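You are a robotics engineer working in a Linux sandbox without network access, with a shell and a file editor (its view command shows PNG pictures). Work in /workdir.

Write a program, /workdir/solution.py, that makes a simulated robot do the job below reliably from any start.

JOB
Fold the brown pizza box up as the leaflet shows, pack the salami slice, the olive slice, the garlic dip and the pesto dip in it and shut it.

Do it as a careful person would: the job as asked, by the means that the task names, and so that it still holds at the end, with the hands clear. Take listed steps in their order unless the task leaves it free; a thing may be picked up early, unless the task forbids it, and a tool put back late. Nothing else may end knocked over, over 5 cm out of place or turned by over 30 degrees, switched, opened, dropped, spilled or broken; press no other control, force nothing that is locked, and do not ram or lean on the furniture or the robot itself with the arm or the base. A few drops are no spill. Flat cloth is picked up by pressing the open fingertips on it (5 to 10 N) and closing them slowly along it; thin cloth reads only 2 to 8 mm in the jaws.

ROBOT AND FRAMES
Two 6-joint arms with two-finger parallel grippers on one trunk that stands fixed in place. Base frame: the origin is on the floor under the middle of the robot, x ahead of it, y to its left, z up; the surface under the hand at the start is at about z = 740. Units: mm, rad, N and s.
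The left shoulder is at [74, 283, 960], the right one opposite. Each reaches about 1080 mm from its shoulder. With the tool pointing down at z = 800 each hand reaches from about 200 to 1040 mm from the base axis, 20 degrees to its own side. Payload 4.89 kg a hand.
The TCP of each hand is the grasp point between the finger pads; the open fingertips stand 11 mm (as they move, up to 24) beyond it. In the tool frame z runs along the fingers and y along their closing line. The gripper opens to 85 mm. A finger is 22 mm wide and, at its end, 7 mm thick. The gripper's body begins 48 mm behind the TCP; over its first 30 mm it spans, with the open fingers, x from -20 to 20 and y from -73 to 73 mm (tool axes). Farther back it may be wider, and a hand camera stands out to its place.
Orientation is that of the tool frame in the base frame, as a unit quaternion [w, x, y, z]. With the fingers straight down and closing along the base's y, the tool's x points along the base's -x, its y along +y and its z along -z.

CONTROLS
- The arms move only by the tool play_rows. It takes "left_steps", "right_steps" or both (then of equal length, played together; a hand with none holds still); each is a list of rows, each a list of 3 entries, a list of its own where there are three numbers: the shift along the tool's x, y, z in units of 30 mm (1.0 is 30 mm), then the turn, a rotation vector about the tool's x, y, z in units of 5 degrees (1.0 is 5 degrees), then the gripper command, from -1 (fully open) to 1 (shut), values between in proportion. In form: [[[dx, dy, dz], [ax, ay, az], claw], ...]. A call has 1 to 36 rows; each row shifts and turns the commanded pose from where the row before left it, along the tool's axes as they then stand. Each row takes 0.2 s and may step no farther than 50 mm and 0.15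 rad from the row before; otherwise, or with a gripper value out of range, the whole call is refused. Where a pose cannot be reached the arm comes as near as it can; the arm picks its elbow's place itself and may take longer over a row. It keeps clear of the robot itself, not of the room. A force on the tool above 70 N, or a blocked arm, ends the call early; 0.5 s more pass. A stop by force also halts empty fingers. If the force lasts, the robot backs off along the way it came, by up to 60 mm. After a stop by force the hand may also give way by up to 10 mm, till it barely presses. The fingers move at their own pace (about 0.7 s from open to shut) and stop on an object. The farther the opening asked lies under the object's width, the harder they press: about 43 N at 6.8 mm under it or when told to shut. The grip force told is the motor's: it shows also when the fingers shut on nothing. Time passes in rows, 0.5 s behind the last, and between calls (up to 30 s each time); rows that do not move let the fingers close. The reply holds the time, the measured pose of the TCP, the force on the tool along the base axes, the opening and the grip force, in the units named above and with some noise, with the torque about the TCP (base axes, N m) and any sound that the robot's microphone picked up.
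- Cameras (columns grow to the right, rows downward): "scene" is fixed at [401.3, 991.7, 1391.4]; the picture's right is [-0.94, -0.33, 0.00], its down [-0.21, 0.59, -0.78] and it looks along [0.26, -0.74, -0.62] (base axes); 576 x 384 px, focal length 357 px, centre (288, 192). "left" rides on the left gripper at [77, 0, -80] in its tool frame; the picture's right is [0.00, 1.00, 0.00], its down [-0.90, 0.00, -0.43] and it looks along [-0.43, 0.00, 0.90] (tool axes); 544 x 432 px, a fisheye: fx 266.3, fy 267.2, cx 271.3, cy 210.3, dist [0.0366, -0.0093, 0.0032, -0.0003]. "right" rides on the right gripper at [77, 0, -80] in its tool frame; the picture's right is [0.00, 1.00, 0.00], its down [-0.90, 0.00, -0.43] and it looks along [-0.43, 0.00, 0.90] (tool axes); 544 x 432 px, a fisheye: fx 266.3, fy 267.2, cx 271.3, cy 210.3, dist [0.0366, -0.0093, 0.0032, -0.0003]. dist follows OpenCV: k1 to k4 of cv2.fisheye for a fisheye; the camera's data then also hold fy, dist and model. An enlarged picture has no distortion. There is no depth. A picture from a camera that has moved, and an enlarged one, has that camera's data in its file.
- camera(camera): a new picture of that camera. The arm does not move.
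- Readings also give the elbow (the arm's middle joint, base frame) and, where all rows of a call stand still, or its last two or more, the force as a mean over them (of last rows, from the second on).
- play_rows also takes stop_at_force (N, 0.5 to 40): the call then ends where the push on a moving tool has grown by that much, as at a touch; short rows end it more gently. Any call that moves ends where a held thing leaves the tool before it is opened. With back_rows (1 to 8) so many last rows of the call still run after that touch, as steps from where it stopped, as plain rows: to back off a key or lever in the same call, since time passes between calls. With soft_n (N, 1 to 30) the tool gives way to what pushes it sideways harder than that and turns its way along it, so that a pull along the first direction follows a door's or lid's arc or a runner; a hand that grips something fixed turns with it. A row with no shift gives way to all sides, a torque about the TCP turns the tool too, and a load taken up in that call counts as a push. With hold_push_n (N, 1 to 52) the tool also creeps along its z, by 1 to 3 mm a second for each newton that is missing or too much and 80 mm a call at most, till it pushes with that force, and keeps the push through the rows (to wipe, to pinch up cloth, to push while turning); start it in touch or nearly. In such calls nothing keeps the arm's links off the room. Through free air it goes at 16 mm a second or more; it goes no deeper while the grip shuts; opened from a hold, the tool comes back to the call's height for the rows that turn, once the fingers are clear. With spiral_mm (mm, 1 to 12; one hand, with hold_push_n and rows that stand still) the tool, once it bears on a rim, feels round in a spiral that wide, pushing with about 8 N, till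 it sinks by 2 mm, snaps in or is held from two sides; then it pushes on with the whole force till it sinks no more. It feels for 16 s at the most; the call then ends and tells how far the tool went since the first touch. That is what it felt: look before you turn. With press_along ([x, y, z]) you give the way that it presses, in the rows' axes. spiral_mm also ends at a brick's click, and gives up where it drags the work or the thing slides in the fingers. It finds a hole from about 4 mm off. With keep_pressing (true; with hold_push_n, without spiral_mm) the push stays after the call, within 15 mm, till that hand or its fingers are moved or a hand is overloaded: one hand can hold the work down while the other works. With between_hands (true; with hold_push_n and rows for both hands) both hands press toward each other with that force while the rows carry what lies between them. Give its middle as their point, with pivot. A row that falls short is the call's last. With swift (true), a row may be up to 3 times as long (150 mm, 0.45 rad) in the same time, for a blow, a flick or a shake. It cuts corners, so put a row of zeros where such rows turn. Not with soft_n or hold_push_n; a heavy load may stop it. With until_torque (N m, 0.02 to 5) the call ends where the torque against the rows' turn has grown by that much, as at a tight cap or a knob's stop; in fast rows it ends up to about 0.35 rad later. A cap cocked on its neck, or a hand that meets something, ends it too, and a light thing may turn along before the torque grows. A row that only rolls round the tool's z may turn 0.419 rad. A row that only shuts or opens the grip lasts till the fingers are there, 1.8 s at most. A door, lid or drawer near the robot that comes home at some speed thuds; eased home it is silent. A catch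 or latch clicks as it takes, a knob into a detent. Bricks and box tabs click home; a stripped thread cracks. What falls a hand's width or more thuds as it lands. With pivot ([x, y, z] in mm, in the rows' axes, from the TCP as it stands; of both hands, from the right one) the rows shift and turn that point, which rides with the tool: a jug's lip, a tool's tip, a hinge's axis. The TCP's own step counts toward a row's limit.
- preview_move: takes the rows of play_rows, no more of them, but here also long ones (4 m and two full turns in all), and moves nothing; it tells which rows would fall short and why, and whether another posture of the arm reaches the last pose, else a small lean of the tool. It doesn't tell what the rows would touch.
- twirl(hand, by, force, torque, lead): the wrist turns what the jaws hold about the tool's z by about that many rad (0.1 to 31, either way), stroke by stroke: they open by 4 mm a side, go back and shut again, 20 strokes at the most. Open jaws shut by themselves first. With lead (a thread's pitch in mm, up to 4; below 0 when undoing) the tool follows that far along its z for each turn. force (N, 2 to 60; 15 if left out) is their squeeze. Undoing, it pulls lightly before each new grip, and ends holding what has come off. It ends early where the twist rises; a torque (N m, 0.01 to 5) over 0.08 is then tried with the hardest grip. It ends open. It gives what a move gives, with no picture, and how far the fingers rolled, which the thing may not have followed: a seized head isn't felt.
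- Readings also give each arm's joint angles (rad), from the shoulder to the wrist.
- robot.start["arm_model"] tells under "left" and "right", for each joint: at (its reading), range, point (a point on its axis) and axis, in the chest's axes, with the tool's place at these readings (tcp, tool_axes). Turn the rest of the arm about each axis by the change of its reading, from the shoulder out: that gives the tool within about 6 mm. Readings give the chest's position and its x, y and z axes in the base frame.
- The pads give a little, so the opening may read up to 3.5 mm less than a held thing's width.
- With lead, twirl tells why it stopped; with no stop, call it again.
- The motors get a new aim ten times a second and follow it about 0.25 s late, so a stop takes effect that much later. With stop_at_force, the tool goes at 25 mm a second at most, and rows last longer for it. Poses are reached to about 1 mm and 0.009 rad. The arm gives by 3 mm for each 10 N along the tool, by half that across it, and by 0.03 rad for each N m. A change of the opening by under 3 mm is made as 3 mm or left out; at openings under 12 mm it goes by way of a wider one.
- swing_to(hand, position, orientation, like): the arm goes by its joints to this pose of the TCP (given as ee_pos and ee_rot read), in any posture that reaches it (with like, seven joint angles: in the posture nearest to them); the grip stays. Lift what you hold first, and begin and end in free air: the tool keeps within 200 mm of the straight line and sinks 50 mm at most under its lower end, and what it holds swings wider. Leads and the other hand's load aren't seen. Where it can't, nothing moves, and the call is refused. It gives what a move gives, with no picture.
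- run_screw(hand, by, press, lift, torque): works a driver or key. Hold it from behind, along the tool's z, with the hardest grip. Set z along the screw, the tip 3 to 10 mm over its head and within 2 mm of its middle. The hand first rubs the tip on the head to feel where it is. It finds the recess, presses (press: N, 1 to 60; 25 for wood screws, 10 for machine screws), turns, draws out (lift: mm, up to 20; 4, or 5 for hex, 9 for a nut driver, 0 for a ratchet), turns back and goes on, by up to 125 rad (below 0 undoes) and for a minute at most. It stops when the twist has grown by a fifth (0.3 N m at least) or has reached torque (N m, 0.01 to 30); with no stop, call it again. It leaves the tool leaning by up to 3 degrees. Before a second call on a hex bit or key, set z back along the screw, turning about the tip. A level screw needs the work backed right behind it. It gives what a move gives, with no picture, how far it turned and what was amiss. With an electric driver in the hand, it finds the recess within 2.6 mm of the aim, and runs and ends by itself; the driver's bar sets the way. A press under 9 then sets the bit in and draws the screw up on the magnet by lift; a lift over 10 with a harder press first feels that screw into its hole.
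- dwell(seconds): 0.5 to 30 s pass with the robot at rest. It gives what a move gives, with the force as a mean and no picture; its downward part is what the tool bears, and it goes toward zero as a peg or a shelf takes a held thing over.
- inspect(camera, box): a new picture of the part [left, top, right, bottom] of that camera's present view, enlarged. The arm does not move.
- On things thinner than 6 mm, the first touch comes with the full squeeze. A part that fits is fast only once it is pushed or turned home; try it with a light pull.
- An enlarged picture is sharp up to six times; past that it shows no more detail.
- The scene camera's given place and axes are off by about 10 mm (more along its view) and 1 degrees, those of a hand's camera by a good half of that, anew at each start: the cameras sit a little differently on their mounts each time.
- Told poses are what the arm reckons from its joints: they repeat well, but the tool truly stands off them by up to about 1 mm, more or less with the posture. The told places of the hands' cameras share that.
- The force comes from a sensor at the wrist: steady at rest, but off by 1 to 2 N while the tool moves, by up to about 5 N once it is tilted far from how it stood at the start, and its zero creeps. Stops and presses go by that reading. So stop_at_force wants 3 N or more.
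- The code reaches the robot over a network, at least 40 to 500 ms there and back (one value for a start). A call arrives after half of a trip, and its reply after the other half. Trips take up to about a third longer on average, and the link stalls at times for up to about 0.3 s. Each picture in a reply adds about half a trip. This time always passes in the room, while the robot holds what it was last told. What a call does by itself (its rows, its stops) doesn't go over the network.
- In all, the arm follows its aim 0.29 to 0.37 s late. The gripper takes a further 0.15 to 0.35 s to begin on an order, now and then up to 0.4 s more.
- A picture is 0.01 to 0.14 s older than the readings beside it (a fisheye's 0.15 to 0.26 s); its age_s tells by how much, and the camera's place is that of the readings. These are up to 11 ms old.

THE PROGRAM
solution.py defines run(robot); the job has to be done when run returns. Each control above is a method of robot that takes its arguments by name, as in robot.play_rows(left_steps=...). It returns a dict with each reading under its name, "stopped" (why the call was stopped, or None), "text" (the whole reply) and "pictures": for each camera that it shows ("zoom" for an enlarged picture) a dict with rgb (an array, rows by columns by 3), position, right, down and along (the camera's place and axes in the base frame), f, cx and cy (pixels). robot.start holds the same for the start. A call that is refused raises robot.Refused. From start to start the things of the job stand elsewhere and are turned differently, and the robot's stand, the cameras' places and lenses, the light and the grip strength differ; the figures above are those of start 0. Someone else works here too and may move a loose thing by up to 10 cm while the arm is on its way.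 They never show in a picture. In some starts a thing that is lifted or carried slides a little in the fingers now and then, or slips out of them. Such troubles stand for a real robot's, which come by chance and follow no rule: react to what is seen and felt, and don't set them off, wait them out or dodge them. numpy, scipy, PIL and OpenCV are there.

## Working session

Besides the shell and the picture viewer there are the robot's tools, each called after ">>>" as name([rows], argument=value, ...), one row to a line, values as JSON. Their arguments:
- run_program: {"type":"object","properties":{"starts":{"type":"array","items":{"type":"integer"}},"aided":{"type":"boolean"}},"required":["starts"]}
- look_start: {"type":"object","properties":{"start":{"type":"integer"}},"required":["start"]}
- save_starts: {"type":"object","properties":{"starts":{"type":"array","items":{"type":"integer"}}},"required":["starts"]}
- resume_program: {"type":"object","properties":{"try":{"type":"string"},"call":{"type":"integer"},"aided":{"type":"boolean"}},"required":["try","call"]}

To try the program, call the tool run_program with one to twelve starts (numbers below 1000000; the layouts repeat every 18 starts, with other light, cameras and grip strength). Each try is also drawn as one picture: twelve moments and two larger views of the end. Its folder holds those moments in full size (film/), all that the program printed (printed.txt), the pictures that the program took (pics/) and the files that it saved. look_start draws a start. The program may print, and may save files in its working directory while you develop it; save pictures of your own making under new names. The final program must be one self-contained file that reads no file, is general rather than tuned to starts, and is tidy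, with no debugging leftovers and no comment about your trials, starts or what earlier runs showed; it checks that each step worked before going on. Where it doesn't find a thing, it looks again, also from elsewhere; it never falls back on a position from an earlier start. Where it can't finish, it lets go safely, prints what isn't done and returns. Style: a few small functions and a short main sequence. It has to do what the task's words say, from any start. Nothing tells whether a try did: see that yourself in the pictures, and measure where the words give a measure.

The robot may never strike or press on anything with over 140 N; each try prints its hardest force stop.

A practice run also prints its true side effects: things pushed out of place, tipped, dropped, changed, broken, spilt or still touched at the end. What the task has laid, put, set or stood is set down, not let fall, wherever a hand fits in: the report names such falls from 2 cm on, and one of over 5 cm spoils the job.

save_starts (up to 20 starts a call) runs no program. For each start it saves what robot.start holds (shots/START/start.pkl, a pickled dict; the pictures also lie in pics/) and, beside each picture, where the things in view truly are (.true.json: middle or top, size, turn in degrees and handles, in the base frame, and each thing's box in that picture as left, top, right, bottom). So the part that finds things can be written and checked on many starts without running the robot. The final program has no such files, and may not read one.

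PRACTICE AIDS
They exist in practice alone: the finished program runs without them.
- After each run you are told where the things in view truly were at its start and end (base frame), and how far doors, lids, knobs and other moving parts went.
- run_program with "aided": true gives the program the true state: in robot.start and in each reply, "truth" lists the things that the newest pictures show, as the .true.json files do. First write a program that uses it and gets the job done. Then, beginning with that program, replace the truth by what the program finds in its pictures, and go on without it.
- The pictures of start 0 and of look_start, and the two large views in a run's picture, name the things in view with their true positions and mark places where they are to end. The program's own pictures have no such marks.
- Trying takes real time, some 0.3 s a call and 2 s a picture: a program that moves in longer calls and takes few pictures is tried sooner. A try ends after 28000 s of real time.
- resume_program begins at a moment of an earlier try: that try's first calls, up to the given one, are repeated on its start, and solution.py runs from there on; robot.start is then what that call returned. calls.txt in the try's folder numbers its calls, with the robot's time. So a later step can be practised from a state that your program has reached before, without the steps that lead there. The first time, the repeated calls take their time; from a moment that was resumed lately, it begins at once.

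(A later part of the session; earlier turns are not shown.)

```bash
cd /workdir && sed -n 1,420p solution.py
```

```text
"""Folds the pizza box as its leaflet shows, packs the slices and the dips into it and shuts it.

Lengths are in mm and angles in degrees. Most poses are given in the box's frame: its origin is on
the table under the middle of the base, X points away from the robot, Y toward the lid and Z up.
A pose is (TCP, tool axes, opening of the jaws).
"""
import re
from collections import namedtuple
from contextlib import suppress

import cv2
import numpy as np
from scipy.optimize import least_squares
from scipy.spatial.transform import Rotation

LEFT, RIGHT = HANDS = 'left', 'right'
OTHER = {LEFT: RIGHT, RIGHT: LEFT}
NEAR, FAR = FRONT, BACK = -1, 1
TABLE_Z, FLOOR_Z, BOARD_Z = 740., 743., 750.            # the table, the floor of the box and the serving board
RIGHT_ARM = 60, -420                                    # the middle of the right wrist's round of reach
OPEN = 85.
DOWN = np.diag([-1., 1., -1.])


class Unfinished(Exception):
    """A step has not worked and cannot be put right."""


class Overloaded(Unfinished):
    """The arms have stopped because a hand met too much force."""


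# ---------------------------------------------------------------- geometry

def vec(*values):
    return np.array(values, float)


def sin(angle):
    return np.sin(np.radians(angle))


def cos(angle):
    return np.cos(np.radians(angle))


def rot(axis, angle):
    return Rotation.from_euler(axis, angle, degrees=True).as_matrix()


def tool_axes(x, z):
    return np.column_stack([x, np.cross(z, x), z])


def tip_length(opening):
    """How far the fingertips stand beyond the TCP."""
    return np.sqrt(57 ** 2 - (opening / 2 - 5.2) ** 2) - 32.3


def tips_at(point, axes, opening, finger=0):
    """The pose that puts the middle between the fingertips, or one finger's inner edge, at a point."""
    return point - axes @ vec(0, finger * opening / 2, tip_length(opening)), axes, opening


def moved(pose, x=0, y=0, z=0):
    return pose[0] + vec(x, y, z), pose[1], pose[2]


def drawn_back(pose, distance):
    return pose[0] - pose[1][:, 2] * distance, pose[1], pose[2]


def jaws(pose, opening):
    return pose[0], pose[1], opening


# ---------------------------------------------------------------- the arms

class Bot:
    """The robot, with the poses that its hands were last sent to and what is known of the box."""

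    def __init__(self, robot):
        self.robot, self.last = robot, robot.start
        self.edge = None                                # x of the table's near edge
        self.place = np.zeros(3)                        # x, y and yaw of the box
        self.folds = {}                                 # angles of the panels that are not flat
        self.mount = {hand: np.zeros(6) for hand in HANDS}
        self.aim = {hand: self.reading(hand) for hand in HANDS}
        self.gap = {hand: min(OPEN, self.opening(hand)) for hand in HANDS}

    def opening(self, hand):
        return self.last[hand + '_opening']

    def reading(self, hand):
        w, x, y, z = self.last[hand + '_ee_rot']
        return vec(*self.last[hand + '_ee_pos']), Rotation.from_quat([x, y, z, w]).as_matrix()

    def frame(self):
        return vec(*self.place[:2], TABLE_Z), rot('z', self.place[2])

    def to_base(self, pose):
        origin, axes = self.frame()
        return origin + axes @ pose[0], axes @ pose[1], pose[2]

    def to_box(self, pose):
        origin, axes = self.frame()
        return axes.T @ (pose[0] - origin), axes.T @ pose[1], pose[2]

    def pose(self, hand):
        return self.to_box((*self.aim[hand], self.gap[hand]))

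    def lag(self, hand):
        """How far a hand stands off the place that it was sent to."""
        return self.reading(hand)[0] - self.aim[hand][0]

    def rows(self, hand, poses, step, turn):
        """Cuts a path into rows; each comes with the pose, in the base frame, at which it ends."""
        (p0, r0), w0, rows = self.aim[hand], self.gap[hand], []
        for p1, r1, w1 in map(self.to_base, poses):
            twist = Rotation.from_matrix(r0.T @ r1).as_rotvec()
            n = int(np.ceil(max(1, np.linalg.norm(p1 - p0) / step, np.linalg.norm(twist) / turn)))
            axes = [r0 @ Rotation.from_rotvec(twist * i / n).as_matrix() for i in range(n + 1)]
            for i in range(1, n + 1):
                gap = float(np.clip(w0 + (w1 - w0) * i / n, 0, OPEN))
                row = [(axes[i - 1].T @ (p1 - p0) / n / 30).tolist(),
                       (np.degrees(twist) / n / 5).tolist(), 1 - 2 * gap / OPEN]
                rows.append((row, (p0 + (p1 - p0) * i / n, axes[i], gap)))
            p0, r0, w0 = p1, r1, w1
        return rows

    def play(self, rows, **options):
        """Plays one call of rows for each hand in rows; returns how many were left out by a stop."""
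        self.last = self.robot.play_rows(
            **{hand + '_steps': [row for row, _ in rows[hand]] for hand in rows}, **options)
        text, left_out = self.last['text'], 0
        stop = re.search(r'stopped in row (\d+)', text)
        for hand, steps in rows.items():
            left_out = max(0, len(steps) - int(stop[1]) + 1) if stop else 0
            p, axes, self.gap[hand] = steps[-max(1, left_out)][1]
            self.aim[hand] = self.reading(hand) if 'out of reach' in text else (p, axes)
        if self.last['stopped']:
            self.aim = {hand: self.reading(hand) for hand in HANDS}
            if 'passed its limit' in text or 'blocked' in text:
                raise Overloaded('a hand met too much force')
        return left_out

    def path(self, hand, poses, step=40, turn=.13, **options):
        """Moves a hand through poses. Card that springs off the fingers does not end the move."""
        rows = self.rows(hand, poses, step, turn)
        for first in range(0, len(rows), 36):
            call = rows[first:first + 36]
            left_out = self.play({hand: call}, **options)
            if 'held thing left' in self.last['text']:
                rest = rows[first + len(call) - max(1, left_out):]
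                return self.path(hand, [self.to_box(pose) for _, pose in rest], 48, .148, **options)
            if self.last['stopped'] or 'out of reach' in self.last['text']:
                return

    def go(self, hand, *poses, slack=12):
        """Moves a hand through free air and goes on from where it has truly arrived."""
        self.path(hand, poses)
        (p, axes), (aim_p, aim_axes, _) = self.reading(hand), self.to_base(poses[-1])
        if np.linalg.norm(p - aim_p) > slack:
            raise Unfinished(f'the {hand} hand does not reach far enough')
        askew = Rotation.from_matrix(aim_axes.T @ axes).magnitude() > .01
        self.aim[hand] = p, axes if askew else aim_axes

    def touch(self, hand, depth, force):
        """Lowers a hand until it touches; returns whether it did."""
        self.path(hand, [moved(self.pose(hand), z=-depth)], stop_at_force=force)
        return bool(self.last['stopped'])

    def stay(self, hand, rows, **options):
        self.path(hand, [self.pose(hand)] * rows, **options)

    def dwell(self, seconds):
        self.last = self.robot.dwell(seconds=seconds)

    def set_jaws(self, hand, opening):
        """Opens or closes a hand's jaws and waits until they have come to rest."""
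        self.path(hand, [jaws(self.pose(hand), opening)])
        for _ in range(8):
            before = self.opening(hand)
            self.dwell(.5)
            if abs(self.opening(hand) - before) < .5:
                return

    def rise(self, hand, height):
        """Takes a hand straight up, off whatever it presses on."""
        self.path(hand, [moved(self.pose(hand), z=40)])
        self.aim[hand] = self.reading(hand)[0], self.aim[hand][1]
        pose = self.pose(hand)
        self.go(hand, moved(pose, z=max(0, height - pose[0][2])))

    def picture(self, hand, *poses):
        """Takes a hand through poses, lets it come to rest and returns what its camera sees."""
        self.go(hand, *poses, *[poses[-1] if poses else self.pose(hand)] * 2, slack=np.inf)
        return {**self.robot.camera(camera=hand)['pictures'][hand], 'mount': self.mount[hand]}


# ---------------------------------------------------------------- the box

SIDE = {NEAR: 'near', FAR: 'far'}
END = {FRONT: 'front', BACK: 'back'}
Panel = namedtuple('Panel', 'parent hinge out outline')


def panel(parent, hinge, out, corners):
    """A panel of the flat blank: a point of its crease, the way out from that, and its outline on both faces."""
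    ring = vec(*corners, corners[0])
    outline = np.vstack([np.linspace(a, b, int(np.linalg.norm(b - a) / 4) + 1, endpoint=False)
                         for a, b in zip(ring, ring[1:])])
    return Panel(parent, vec(*hinge, 1.5), vec(*out, 0), np.stack([np.insert(outline, 2, z, 1) for z in (0, 3)]))


def mirrored(*corners):
    return [*corners, *((-x, y) for x, y in corners[::-1])]


def box_panels():
    panels = {
        'base': panel(None, (0, 0), (0, 1), mirrored((91.5, -96.5), (91.5, 96.5))),
        'front wall': panel('base', (0, -96.5), (0, -1), mirrored((91, -96.5), (91, -146.5))),
        'wall top': panel('front wall', (0, -146.5), (0, -1), mirrored((88.5, -146.5), (88.5, -153.5))),
        'inner wall': panel('wall top', (0, -153.5), (0, -1), mirrored((88.5, -153.5), (86, -201.5))),
        'back wall': panel('base', (0, 96.5), (0, 1), mirrored((91, 96.5), (91, 146.5))),
        'lid': panel('back wall', (0, 146.5), (0, 1), mirrored((88, 146.5), (88, 329.5))),
        'flap': panel('lid', (0, 329.5), (0, 1), mirrored((82, 329.5), (71, 370)))}
    for side, name in SIDE.items():
        def add(part, parent, hinge, out, *corners):
            panels[f'{name} {part}'] = panel(parent, hinge, out, [(side * x, y) for x, y in corners])

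        add('tab', 'inner wall', (0, -201.5), (0, -1), (33.5, -201.5), (66.5, -201.5), (66.5, -204.5), (33.5, -204.5))
        add('side', 'base', (side * 91.5, 0), (side, 0), (91.5, -93.2), (141.2, -93.2), (141.2, 93.2), (91.5, 93.2))
        for end, tip in (FRONT, 154), (BACK, 151):
            corners = (94.3, 93.2), (139.3, 93.2), (139.3, tip - 19.5), (129, tip), (94.3, tip)
            add(f'{END[end]} ear', f'{name} side', (0, end * 93.2), (0, end), *((x, end * y) for x, y in corners))
        add('wing', 'lid', (side * 87, 0), (side, 0),
            (87, 152.5), (98, 157), (108.5, 165.5), (119.5, 181), (128.8, 198), (128.8, 305.8), (87, 322.3))
    return panels


PANELS = box_panels()
TRAY = {'near side': 90, 'far side': 90, 'near front ear': 90, 'far front ear': 90,
        'front wall': 89.5, 'wall top': 88, 'inner wall': 91.5}             # locked once the tabs are in
SHUT = {'back wall': 87.5, 'lid': 92.3, 'flap': 87}


def panel_frames(place, folds):
    """For each panel the turn and the shift that take a point of the flat blank into the base frame."""
    frames = {None: (rot('z', place[2]), vec(*place[:2], TABLE_Z))}
    for name, part in PANELS.items():
        turn = Rotation.from_rotvec(np.cross(part.out, [0, 0, folds.get(name, 0)]), degrees=True).as_matrix()
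        axes, origin = frames[part.parent]
        frames[name] = axes @ turn, origin + axes @ (part.hinge - turn @ part.hinge)
    return frames


def placed(frame, points):
    return points @ frame[0].T + frame[1]


# ---------------------------------------------------------------- seeing the box

Fit = namedtuple('Fit', 'score good place folds mount')


def best_of(*matches):
    return max(matches, key=lambda match: match.score)


def project(picture, points):
    """The pixels of points in a hand's picture, whose mount is the camera's shift and turn from its told place."""
    told = np.column_stack([picture[axis] for axis in ('right', 'down', 'along')])
    turn = Rotation.from_rotvec(picture['mount'][3:], degrees=True).as_matrix()
    x, y, z = np.moveaxis(((points - picture['position']) @ told - picture['mount'][:3]) @ turn, -1, 0)
    radius = np.hypot(x, y) + 1e-9
    angle = np.arctan2(radius, z)
    scale = angle * np.polyval([*picture['dist'][::-1], 1], np.minimum(angle, 1.6) ** 2) / radius
    return np.stack([picture['cx'] + picture['f'] * x * scale, picture['cy'] + picture['fy'] * y * scale], -1)


def sample(image, pixels):
    pixels = pixels.astype(np.float32)
    return cv2.remap(np.float32(image), pixels[..., 0], pixels[..., 1], cv2.INTER_LINEAR)


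def plan_view(picture, middle, half, step, image=None, axes=np.eye(3)):
    """A picture drawn onto the square around a point, rows along x; also each pixel's place."""
    ticks = np.arange(-half, half + .01, step)
    points = middle + np.stack(np.meshgrid(ticks, ticks, [0], indexing='ij'), -1)[:, :, 0] @ axes.T
    return sample(picture['rgb'] if image is None else image, project(picture, points)), points


def box_mask(picture, place, folds, zoom=1):
    """The part of a picture that the box should cover."""
    mask, frames = np.zeros(np.multiply(picture['rgb'].shape[:2], zoom), np.uint8), panel_frames(place, folds)
    for name, part in PANELS.items():
        rings = np.int32(((project(picture, placed(frames[name], part.outline)) + .5) * zoom - .5) * 16)
        for polygon in (*rings, *np.stack([*rings, *np.roll(rings, 1, 1)[::-1]], 1)):
            cv2.fillPoly(mask, [polygon], 1, shift=4)
    return mask


def silhouette(picture, place, folds):
    """The points on the box's outline in a picture: their panels, flat places, pixels and outward normals."""
    frames, found = panel_frames(place, folds), []
    for name, part in PANELS.items():
        pixels = project(picture, placed(frames[name], part.outline))
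        along = np.roll(pixels, 1, 1) - np.roll(pixels, -1, 1)
        normals = along[..., ::-1] * [1, -1] / (np.linalg.norm(along, axis=-1, keepdims=True) + 1e-9)
        found += [(np.full(pixels.shape[:2], name), part.outline, pixels, sign * normals) for sign in (1, -1)]
    names, points, pixels, normals = (np.concatenate(column, 1) for column in zip(*found))
    mask = box_mask(picture, place, folds, 3)
    covered = [sample(mask, (pixels + normals * out) * 3 + 1) > .5 for out in (-2, .8, 3, 6)]
    keep = covered[0] & ~np.any(covered[1:], 0)
    return names[keep], points[keep], pixels[keep], normals[keep]


def card_edges(picture, pixels, normals, reach):
    """How far along each normal the warm colour of the card ends, and whether it does so clearly."""
    steps = np.arange(-reach - 3, reach + 3.1, .5)
    rgb = 8 + sample(cv2.GaussianBlur(np.float32(picture['rgb']), (0, 0), .7),
                     pixels[:, None] + normals[:, None] * steps[:, None])
    warmth, tint, light = rgb[..., 0] - rgb[..., 2], rgb[..., 0] / rgb[..., 2], rgb.sum(-1)
    fall = warmth[:, 3:-7] - warmth[:, 7:-3]
    card = (tint > 1.15) | (rgb[..., 0] > 255)          # glare bleaches it
    card_ends = card[:, :-10] & (fall > 4 + .007 * light[:, :-10])
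    if reach > 3:                                       # a wide search must not take shade or a gripper for the edge
        card_ends &= (tint[:, :-10] > 1.05 * tint[:, 10:]) & (light[:, 10:] > .2 * light[:, :-10])
    peaks = (card_ends[:, 1:-1] & (fall[:, 1:-1] >= np.maximum(fall[:, :-2], fall[:, 2:]))) * fall[:, 1:-1]
    peak = peaks.argmax(1)
    a, b, c = (fall[np.arange(len(fall)), peak + k] for k in range(3))
    return steps[peak + 6] + .25 * (a - c) / np.minimum(a - 2 * b + c, -1e-6), peaks.any(1)


def outline_pairs(picture, place, folds, reach):
    """Pairs points of the box's outline with edges in the picture; also tells how many it tried."""
    names, points, pixels, normals = silhouette(picture, place, folds)
    if len(names) == 0:
        return (names, points, pixels, normals), 0
    offset, clear = card_edges(picture, pixels, normals, reach)
    return (names[clear], points[clear], (pixels + normals * offset[:, None])[clear], normals[clear]), len(names)


def fit_box(pictures, place, folds, calibrate=False):
    """Fits the box's place, its folds that are not locked and maybe the camera's mount to its outline."""
    loose = [name for name in folds if folds[name] != TRAY.get(name) and 'ear' not in name.split()]
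    first = np.r_[place, [folds[name] for name in loose], pictures[0]['mount'] if calibrate else []]
    spread = np.r_[20, 20, 8, [4] * len(loose), [5, 5, 5, .5, .5, .5] if calibrate else []]

    def unpack(values):
        mounted = [{**picture, 'mount': values[-6:]} for picture in pictures] if calibrate else pictures
        return mounted, values[:3], {**folds, **dict(zip(loose, values[3:]))}

    def misses(values, pairs, scale):
        mounted, *state = unpack(values)
        frames, result = panel_frames(*state), [(values - first) / spread]
        for picture, (names, points, edges, normals) in zip(mounted, pairs):
            world = np.zeros_like(points)
            for name in np.unique(names):
                world[names == name] = placed(frames[name], points[names == name])
            miss = ((project(picture, world) - edges) * normals).sum(1)
            result.append(miss / (1 + (miss / scale) ** 2) ** .45)
        return np.concatenate(result)

    values = first
    for reach in 14, 7, 4, 2, 2:
        mounted, *state = unpack(values)
        pairs, tried = zip(*(outline_pairs(picture, *state, reach) for picture in mounted))
        values = least_squares(misses, values, args=(pairs, reach / 4), x_scale=spread, max_nfev=8).x
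    mounted, *state = unpack(values)
    hits = (np.abs(misses(values, pairs, np.inf)[len(values):]) < 1.5).sum()
    return Fit(2 * hits - sum(tried), hits > max(120, .5 * sum(tried)), *state, mounted[0]['mount'])


def seek_box(picture, place, folds):
    """The place at which the box, as it would look at a given place, best covers what has the colour of card."""
    middle = vec(*place[:2], TABLE_Z)
    rgb, points = plan_view(picture, middle, 850, 5)
    card = np.float32(np.clip(rgb @ vec(2, -1, -1) / (rgb.sum(-1) + 20) - .12, -.13, .13) * (rgb.max(-1) > 35))
    shape, best = plan_view(picture, middle, 450, 5, box_mask(picture, place, folds))[0], (-np.inf,)
    for turn in range(-48, 49, 3):
        inside = cv2.warpAffine(shape, cv2.getRotationMatrix2D((90, 90), turn, 1), shape.shape)
        rim = cv2.dilate(inside, np.ones((11, 11))) - inside
        scores = cv2.matchTemplate(card, inside / (inside.sum() + 1) - rim / (rim.sum() + 1), cv2.TM_CCORR)
        i, j = np.unravel_index(scores.argmax(), scores.shape)
        best = max(best, (scores[i, j], *points[i + 90, j + 90, :2], place[2] + turn))
    return vec(*best[1:])


def ear_angle(picture, fit, name):
    """An ear has card behind it and so no outline; the flutes that show in its upper edge tell its angle."""
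    grey = np.log(cv2.GaussianBlur(np.float32(picture['rgb']).mean(-1), (0, 0), .7) + 8)
    rough, outline = cv2.GaussianBlur(np.abs(cv2.Laplacian(grey, -1)), (0, 0), 1.5), PANELS[name].outline
    edge = outline[:, np.all(np.abs(outline[0, :, :2]) > [130, 105], 1)]
    frames = {angle: panel_frames(fit.place, {**fit.folds, name: angle})[name] for angle in range(0, 121, 4)}
    return max(frames, key=lambda angle: np.median(sample(rough, project(picture, placed(frames[angle], edge)))))


def locate(picture, place, folds, wanted):
    """The best fit among the box with the wanted folds, with lesser ones, and shoved to another place."""
    def folded(share):
        return {**folds, **{name: angle - (1 - share) * (angle - folds.get(name, 0)) for name, angle in wanted.items()}}

    others = [fit_box([picture], place, folded(share)) for share in (.6, .3, 0) if wanted]
    rival = best_of(*others, fit_box([picture], seek_box(picture, place, folded(1)), folded(1)))
    fit = best_of(*(fit_box([picture], start, folded(1)) for start in (place, rival.place)))
    fit = rival if rival.score > fit.score + 20 else fit
    ears = {name: ear_angle(picture, fit, name) for name in wanted if name.endswith(' ear') and wanted != TRAY}
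    return fit._replace(folds={**fit.folds, **ears})


def free_table(picture, place):
    """The x of the green table's near edge, and the y up to which things stand beyond the flat blank's front."""
    rgb, points = plan_view(picture, vec(*place[:2], TABLE_Z), 460, 2)
    blank = np.uint8(plan_view(picture, vec(*place[:2], TABLE_Z), 460, 2, box_mask(picture, place, {}))[0] > .5)
    near, around = (cv2.dilate(blank, np.ones((size, size))) > 0 for size in (9, 31))
    red, green, _ = np.moveaxis(cv2.GaussianBlur(rgb, (0, 0), 1.2) + 8, -1, 0)
    tint, clear = red / green, ~near & (green < 250)    # glare has no colour to go by
```

```bash
cd /workdir && sed -n 420,830p solution.py
```

```text
    tint, clear = red / green, ~near & (green < 250)    # glare has no colour to go by
    bare = clear & (green > 30) & (red < 250) & (tint < 1.1 * np.percentile(tint[around & ~near], 25))
    x, y = points[:, 0, 0], points[0, :, 1]
    edge = x[np.argmax(cv2.medianBlur(np.uint8(bare), 5).sum(1) > 40)]
    taken = np.uint8(clear & ~bare)[(x > edge + 12) & (x < edge + 230)]
    taken = cv2.morphologyEx(taken, cv2.MORPH_OPEN, np.ones((5, 5)))
    return edge, y[taken.any(0) & (y < place[1] - 170)].max(initial=y[0])


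# ---------------------------------------------------------------- seeing the food

Kind = namedtuple('Kind', 'width top squeeze grip_z tip_z sure')
Food = namedtuple('Food', 'name kind colour spots spot_radius place')
SLICE, DIP = Kind(50, 17.5, 46, 9, 4.5, .42), Kind(44, 26, 39, 24, 12, .52)
CHEESE, WHITE, GREEN = ((.4, .7), (.25, 1.5)), ((.03, -.1), (.22, .55)), ((1, .32), (.7, .47))
SALAMI = (-35.8, -6.7), (-14.8, 8.5), (3, -9.7), (22.7, 8.1)
OLIVES = (-38.3, -8.5), (-28.3, 7.3), (-20.3, -7.3), (-11.8, 8), (-1.3, -8.8), (5.2, 10.8), (13, -7.3), (23.2, 11)
FOODS = (Food('salami slice', SLICE, CHEESE, SALAMI, 9.4, (-24.5, -32)),
         Food('olive slice', SLICE, CHEESE, OLIVES, 4.8, (-24.5, 40)),
         Food('garlic dip', DIP, WHITE, (), 0, (52.5, -32)),
         Food('pesto dip', DIP, GREEN, (), 0, (52.5, 40)))
Sight = namedtuple('Sight', 'score foot yaw')


def edge_field(image, faint):
    """The direction of edges, whichever side is brighter, as two layers that fade where edges are faint."""
    slopes = cv2.Sobel(image, -1, 1, 0) + 1j * cv2.Sobel(image, -1, 0, 1)
    field = (np.atleast_3d(slopes) ** 2).sum(-1)
    field /= np.abs(field) + faint ** 2
    return np.dstack([field.real, field.imag])


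def food_template(food, yaw, step):
    """The edges and the area of the main colour on top of a thing that is turned by yaw."""
    ticks = np.arange(-1, 1.001, 1 / round(food.kind.width * (1.2 if food.spots else .65) / step))
    ticks *= len(ticks) // 2 * step
    x, y = np.moveaxis(np.stack(np.meshgrid(ticks, ticks, indexing='ij'), -1) @ rot('z', yaw)[:2, :2], -1, 0)

    def edges_of(distance):
        return edge_field(distance, 1) * np.exp(-(distance / step) ** 2)[..., None]

    if food.spots:
        spots = food.spot_radius - np.min([np.hypot(x - a, y - b) for a, b in food.spots], 0)
        outside = np.max([spots, np.abs(x + 8.5) - 38, np.abs(y) - 20.5], 0)
        crust = np.abs(x - 42) < 6                      # its sides tell one end of a slice from the other
        edges = edges_of(spots) + 2 * edges_of(np.abs(y) - 24) * crust[..., None]
    else:
        outside = np.hypot(x, y) - 22
        edges = edges_of(outside)
    inside, rim = outside < 0, (outside > 0) & (outside < 4)
    return np.float32(edges / np.linalg.norm(edges, axis=-1).sum()), np.float32(inside / inside.sum() - rim / rim.sum())


def match_food(pictures, food, foot, radius, yaws, step, tilt=(0, 0)):
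    """The match that all pictures agree on best, for a thing within radius of the point foot and in its plane."""
    templates = [food_template(food, yaw, step) for yaw in (yaws if food.spots else [0])]
    axes = Rotation.from_rotvec([*tilt, 0], degrees=True).as_matrix()
    top, margin, scores = food.kind.top * axes[:, 2], len(templates[0][0]) // 2, 0
    for picture in pictures:
        rgb, points = plan_view(picture, foot + top, (margin + radius // step) * step, step, axes=axes)
        logs = np.log(cv2.GaussianBlur(rgb, (0, 0), .8) + 8)
        off_colour = (logs @ [[-1, 1], [2, 0], [-1, -1]] - food.colour[0]) / food.colour[1]
        layers = np.float32(edge_field(logs, .35)), np.float32(np.exp(-(off_colour ** 2).sum(-1)))
        edges, colour = (np.array([cv2.matchTemplate(layers[k], template[k], cv2.TM_CCORR) for template in templates])
                         for k in (0, 1))
        scores += edges * np.sqrt(np.clip(colour / .3, 0, 1)) / len(pictures)
    k, i, j = np.unravel_index(scores.argmax(), scores.shape)
    return Sight(scores[k, i, j], points[i + margin, j + margin] - top, yaws[k])


def match_tilted(pictures, food, sight):
    """Raises and tilts the plane of a level match while that helps, as what has fallen may lie on an edge."""
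    best, tilt = sight, vec(0, 0)
    steps = [sign * step for step in np.diag([6, 6, 3]) for sign in (1, -1)]
    for _ in range(12):
        tries = [match_food(pictures, food, best.foot + [0, 0, z], 10, best.yaw + vec(-3, 0, 3), 1, tilt + turn)
                 for *turn, z in steps]
        k = np.argmax([match.score for match in tries])
        if tries[k].score <= best.score:
            break
        best, tilt = tries[k], tilt + steps[k][:2]
    return best if best.score > sight.score + .05 else sight


# ---------------------------------------------------------------- looking and holding

def toward(hand):
    return 1 if hand == LEFT else -1


def view(x, y, z, roll=0, lean=0):
    return vec(x, y, z), rot('z', roll) @ rot('y', -lean) @ DOWN, OPEN


def clear_of_lamp(bot, pose):
    """An upright pose, drawn toward the robot so far that the wrist stays clear of the lamp over the table."""
    too_far = max(0, bot.to_base(pose)[0][0] - bot.edge - 165)
    return moved(pose, *vec(-too_far, 0, 0) @ bot.frame()[1])


def park(bot, hand):
    bot.rise(hand, 170)
    bot.go(hand, (vec(-80, 230 * toward(hand), 200), *bot.pose(hand)[1:]))


def has_load(bot, hand):
    """Whether the jaws press on something; soft food pushes back little more than the reading wavers."""
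    for _ in range(3):
        if bot.last[hand + '_grasp_force'] > .45:
            return True
        bot.dwell(.5)
    return False


def set_down(bot, hand, level):
    """Lowers a hand to a level, or until what it holds is borne; a first touch high above it is tried again."""
    for _ in range(2):
        if bot.pose(hand)[0][2] > level + 8:
            bot.touch(hand, bot.pose(hand)[0][2] - level, 3)


def let_go(bot, hand):
    """Sets down any food that a hand may hold, opens its jaws and takes it away from the work."""
    if hand == RIGHT and DIP.squeeze <= bot.gap[hand] <= SLICE.squeeze:
        set_down(bot, hand, 22)
    bot.set_jaws(hand, min(OPEN, bot.opening(hand) + 15))
    bot.path(hand, [drawn_back(bot.pose(hand), 40)])
    bot.rise(hand, 170)


def look(bot, hand, wanted=None):
    """Finds the box anew, from other places if need be; returns whether it has the wanted folds."""
    wanted, seen = wanted or {}, False
    over_lid = hand == LEFT and 'back wall' in {**bot.folds, **wanted}
    pose = view(35, 110, 300) if over_lid else view(10, 150, 220) if hand == LEFT else view(10, -140, 200)
    if bot.pose(hand)[0][2] < 100:
        bot.rise(hand, 130)
    here, place, folds = bot.pose(hand), bot.place, bot.folds
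    way = [moved(here, z=max(0, 270 - here[0][2]))] if over_lid else []
    for x, y, z in (0, 0, 0), (-50, 25, 10), (-20, 50, 50):
        picture = bot.picture(hand, *way, clear_of_lamp(bot, moved(pose, x, y * toward(hand), z)))
        fit = locate(picture, place, folds, wanted)
        if fit.good:
            bot.place, bot.folds, seen = fit.place, fit.folds, True
            if all(abs(fit.folds[name] - angle) < 15 for name, angle in wanted.items()):
                return True
        way = []
    if not seen:
        raise Unfinished('the box is not to be seen in the shape that it should have')
    return False


def pin(bot, hand, opening):
    """Pins the base to the table with two spread fingertips, and has the other hand see that they are on it."""
    axes = rot('x', -25 * toward(hand)) @ rot('z', -90 * toward(hand)) @ DOWN
    pose = tips_at(vec(0, 50 if hand == LEFT else -35, 3), axes, opening)
    for _ in range(3):
        place = bot.place
        bot.go(hand, moved(pose, z=100), moved(pose, z=58))
        with suppress(Overloaded):
            on_base = bot.touch(hand, 70, 5) and bot.pose(hand)[0][2] < pose[0][2] + 6
            if on_base:
                bot.stay(hand, 5, hold_push_n=45, keep_pressing=True, press_along=(axes.T @ vec(0, 0, -1)).tolist())
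            look(bot, OTHER[hand])
            if on_base and np.linalg.norm((bot.place - place)[:2]) < 10:
                return
        bot.rise(hand, 170)
    raise Unfinished('the base cannot be held down')


def try_fold(bot, hand, wanted, fold, *arguments):
    """Makes a fold while the other hand pins the base; returns whether a look shows that it has taken."""
    try:
        fold(bot, *arguments)
    except Overloaded:                                  # such a stop also ends the other hand's hold
        let_go(bot, hand)
        look(bot, hand, wanted)
        pin(bot, OTHER[hand], bot.gap[OTHER[hand]])
        return False
    return look(bot, hand, wanted)


def make_fold(bot, hand, wanted, fold, *arguments):
    """Makes a fold until it has taken."""
    if not any(try_fold(bot, hand, wanted, fold, *arguments) for _ in range(3)):
        raise Unfinished(f'the {list(wanted)[-1]} will not stay folded')


# ---------------------------------------------------------------- placing the blank

def find_blank(bot):
    """Looks for the flat blank from where the left hand starts, and from either side of that if need be."""
    start = bot.pose(LEFT)[0]
    for x, y, lean in (0, 0, 0), (40, -50, 20), (40, 80, 20):
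        picture = bot.picture(LEFT, view(*start + [x, y, 0], lean=lean))
        place = seek_box(picture, vec(*picture['position'][:2], 0) + [200, -50, 0], {})
        fit = fit_box([picture], place, {}, calibrate=True)
        if fit.good:
            bot.place = fit.place
            return
    raise Unfinished('the box is not to be seen')


def calibrate(bot, hand, *views):
    """Learns from several views of the flat blank how a camera sits on its hand."""
    for _ in range(3):
        pictures = [bot.picture(hand, pose) for pose in views]
        fit = fit_box(pictures, bot.place, {}, calibrate=True)
        fit = fit_box([{**picture, 'mount': fit.mount} for picture in pictures], fit.place, {}, calibrate=True)
        if fit.good:
            bot.place, bot.mount[hand] = fit.place, fit.mount
            return
        bot.place = seek_box(pictures[-1], bot.place, {})
    raise Unfinished(f'the {hand} camera does not see the blank clearly')


def find_room(bot):
    """Finds the table's edge and returns the place there at which both hands reach all round the blank."""
    for x, y, z in (-10, 90, 260), (-50, 20, 280), (-70, 120, 230):
        bot.edge, limit = free_table(bot.picture(LEFT, view(x, y, z, -bot.place[2])), bot.place)
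        if 30 < bot.place[0] - bot.edge < 300:
            goal = vec(bot.edge + 105, max(limit + 238, 140), 0)
            return goal - vec(1, .2, 0) * np.clip(np.linalg.norm(goal[:2] - RIGHT_ARM) - 950, 0, 34)
    raise Unfinished("the table's edge is not to be seen")


def carried(bot, pose, goal, shares):
    """The poses of a hand that rides on the box while the box goes to the goal."""
    shift, turn = rot('z', -bot.place[2]) @ vec(*(goal - bot.place)[:2], 0), goal[2] - bot.place[2]
    return [(rot('z', turn * s) @ pose[0] + shift * s, rot('z', turn * s) @ pose[1], pose[2]) for s in shares]


def is_at(bot, goal, distance, angle):
    return np.all(np.abs(goal - bot.place) < [distance, distance, angle])


def drag(bot, goal):
    """Slides the flat blank toward a place with one fingertip of each hand."""
    poses = {LEFT: tips_at(vec(-30, 200, 3), rot('z', -90) @ DOWN, 0),
             RIGHT: tips_at(vec(-60, -130, 3), rot('z', 10) @ rot('y', -25) @ DOWN, 0)}
    for hand in HANDS:
        bot.go(hand, moved(poses[hand], z=80), moved(poses[hand], z=30))
        bot.touch(hand, 40, 4)
    rows = {}
    for hand in HANDS:
        way = carried(bot, moved(bot.pose(hand), z=-4), goal, np.r_[0, 0, np.linspace(0, 1, 14), 1])
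        rows[hand] = bot.rows(hand, way + [moved(way[-1], z=z) for z in (10, 40, 80, 120)], 50, .15)
    bot.play(rows)
    bot.place = goal


def place_blank(bot):
    """Brings the blank square to the table's edge."""
    find_blank(bot)
    calibrate(bot, LEFT, view(-25, 170, 220, 90), view(-25, 0, 220, -90), view(-10, 90, 260, -bot.place[2]))
    goal = find_room(bot)
    for attempt in range(6):
        if is_at(bot, goal, 6 + attempt, 1.8 + attempt / 4):
            park(bot, LEFT)
            calibrate(bot, RIGHT, view(0, -160, 220, -90), view(-25, -115, 220), view(-80, -55, 220, 90))
            return
        drag(bot, vec(goal[0], max(goal[1], bot.place[1]), 0) if abs(bot.place[2]) > 8 else goal)
        look(bot, LEFT)
    raise Unfinished('the blank cannot be brought within reach')


# ---------------------------------------------------------------- folding the tray

def under_edge(bot, hand, pose_at):
    """Sets an open finger on the table beside a flat edge; returns the fingertip's height there."""
    pose = pose_at(0)
    bot.go(hand, moved(pose, z=80), moved(pose, z=7))
    bot.touch(hand, 9, 3)
    return bot.pose(hand)[0][2] - pose[0][2] - 1.5


def fold_side(bot, side):
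    """Pushes on the edge of a side until it rises, and bends it over until the crease has set."""
    axes = rot('y', 4 * side) @ rot('z', -90) @ DOWN

    def at(angle, radius, z=0):
        return tips_at(vec(side * (91.5 + radius * cos(angle)), 15, radius * sin(angle) + z), axes, OPEN, side)

    floor = under_edge(bot, LEFT, lambda z: at(0, 53, z))
    angles = 3, 7, 12, 18, 25, 32, *range(40, 141, 10), 147
    bot.path(LEFT, [at(0, radius, floor) for radius in (49, 46, 43, 42.5)]
             + [at(a, np.interp(a, [30, 60, 90], [42.5, 42, 40])) for a in angles])
    bot.dwell(12)
    bot.path(LEFT, [at(a, 41) for a in (130, 110, 90, 70)] + [at(70, 41, 60)])


def fold_ear(bot, hand, side, end):
    """Sweeps an ear of a standing side inward with the shut fingers."""
    axes = rot('x', 35 if end == FRONT else 0) @ DOWN   # a side that is still loose must be touched low down

    def at(angle):
        outward, along = vec(side * cos(angle), end * sin(angle), 0), vec(-side * sin(angle), end * cos(angle), 0)
        thickness = np.abs(outward @ axes[:, :2]) @ [11, 7] + 1.5
        return tips_at(vec(side * 92.5, end * 93.3, 10) + 42 * along + thickness * outward, axes, 0)

    bot.go(hand, moved(at(-22), z=65))
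    bot.path(hand, [at(a) for a in (-22, *range(-10, 141, 10), 142)])
    bot.dwell(12)
    bot.path(hand, [at(a) for a in range(127, 55, -15)] + [moved(at(60), z=70)])


def outer_tip(y, z, tilt, opening=OPEN, end=FRONT):
    """The pose with the tip of the finger that is nearer that end of the blank at (y, z)."""
    return tips_at(vec(0, y, z), rot('x', -end * tilt) @ DOWN, opening, end)


def astride(z, opening):
    """The pose with one finger on either side of the front wall."""
    return tips_at(vec(0, -93, z), DOWN, opening)


def crease_wall_top(bot):
    """Lifts the front panel by its edge and pushes on, so that it buckles at the top of the wall."""
    def at(angle):
        radius = 104 - np.interp(angle, [3, 8, 17, 25], [5.5, 4.5, 4, 6])
        tilt = np.interp(angle, [1.5, 5, 12, 20], [4, 12, 30, 45])
        return outer_tip(-96.5 - radius * cos(angle), radius * sin(angle) - .5, tilt)

    floor = under_edge(bot, RIGHT, lambda z: outer_tip(-206, z, 4))
    bot.path(RIGHT, [outer_tip(y, floor, 4) for y in (-201, -198, -195.5, -195)]
             + [at(a) for a in (1.5, 3, 5, 8, 11, 14, 17, 20, 22.5)]
             + [outer_tip(*p) for p in ((-185, 40.5, 45), (-180, 42, 45), (-174, 43, 45), (-166, 43, 38),
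                                        (-156, 43, 28), (-144, 43, 18), (-130, 40, 10))], turn=.07)
    bot.path(RIGHT, [outer_tip(-146, 35, 6), outer_tip(-153, 20, 4)]
             + [outer_tip(y, floor, 4) for y in (-153, -147, -143.5, -142.5)], step=10)
    if bot.lag(RIGHT)[2] > 5:                           # the gripper rides on the panel's edge: ease it down
        bot.path(RIGHT, [outer_tip(-143.5, floor, 5 + i, 75 - 10 * i) for i in (0, 1, 2, 2, 2, 2)], step=2)
        bot.path(RIGHT, [outer_tip(y, floor, 4) for y in (-143.5, -142.5)], step=2)


def standing(angle):
    """The pose with the right hand's outer finger behind the front wall as that rises."""
    radius = np.interp(angle, [40, 90], [46, 38])
    y = -96.5 - radius * cos(angle) - np.interp(angle, [40, 90], [0, 2])
    return outer_tip(y, radius * sin(angle), np.interp(angle, [30, 90], [4, 30]))


def fold_front(bot):
    """Stands the front wall up, rolls the inner wall over the ears and pinches it home."""
    angles = 3, 7, 12, 18, 25, 32, 40, 50, 60, 70, 80, 90
    if bot.folds.get('front wall', 0) < 15:
        crease_wall_top(bot)
    else:
        bot.go(RIGHT, moved(standing(25), z=90))
        angles = angles[4:]
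    bot.path(RIGHT, [standing(a) for a in angles] + [outer_tip(-99, 37, 66)])
    rolling = (37, 64, 45), (36, 45, 37), (36, 27, 31), (35, 4, 27), (26, 0, 24)
    bot.path(RIGHT, [outer_tip(-99, *p) for p in rolling], step=2.5, turn=.05)
    pinch_front(bot)


def pinch_front(bot):
    """Pinches the double wall flat, then lowers the fingers, which drags the tabs into their slots."""
    for _ in range(4):
        bot.path(RIGHT, [outer_tip(-99, 13, 0, 23)] * 2, step=2.5)
        if bot.lag(RIGHT)[2] > 15:                      # the inner wall lies on an ear and must not be forced
            return bot.rise(RIGHT, 120)
        bot.path(RIGHT, [outer_tip(-99, 17, 0, 13)], step=1.2)
        bot.path(RIGHT, [astride(17, 0)] * 14)
        if bot.opening(RIGHT) < 10.8:
            break
    bot.path(RIGHT, [astride(9, 0)] * 6, step=1.5)
    bot.path(RIGHT, [astride(11, 40)] * 4 + [astride(75, 40)])


def seat_front(bot):
    """Presses on the top of the front wall, and pinches it again while it stands too high."""
    pose = tips_at(vec(0, -90, 60), rot('x', 5) @ rot('z', -90) @ DOWN, 0)
    for tries_left in 2, 1, 0:
        bot.go(RIGHT, moved(pose, z=20), pose)
        bot.touch(RIGHT, 15, 4)
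        bot.stay(RIGHT, 10, hold_push_n=45)
        height = 60 + bot.reading(RIGHT)[0][2] - bot.to_base(pose)[0][2]
        bot.rise(RIGHT, 120)
        if height < 53.2 or not tries_left:
            return
        bot.go(RIGHT, astride(80, 30), astride(30, 30))
        pinch_front(bot)


def slide_tray(bot, goal):
    """Takes the tray by its front wall and slides it to the goal."""
    for _ in range(3):
        bot.go(RIGHT, astride(100, 36), astride(60, 36))
        if not bot.touch(RIGHT, 32, 5):
            bot.path(RIGHT, [astride(28, opening) for opening in (25, 15, 3, 3, 3)])
            if 8 < bot.opening(RIGHT) < 12:
                bot.path(RIGHT, carried(bot, bot.pose(RIGHT), goal, np.linspace(0, 1, 9)))
                bot.place = goal
            bot.set_jaws(RIGHT, 36)
        bot.rise(RIGHT, 120)
        look(bot, LEFT)
        if is_at(bot, goal, 10, 3):
            return
    raise Unfinished('the tray cannot be turned on the table')


# ---------------------------------------------------------------- folding the lid

def raise_lid(bot):
    """Gets a finger under the flap where that overhangs the table and lifts lid and back wall as one plate."""
    def at(angle, radius=None):
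        radius = radius or np.interp(angle, [14, 30], [263, 251.5])
        tilt = np.interp(angle, [0, 8, 30, 98], [35, 45, 45, -3])
        y, z = 96.5 + radius * cos(angle) + 1.5 * sin(angle), radius * sin(angle) - .5
        return moved(outer_tip(y, z, tilt, end=BACK), x=-45)
```

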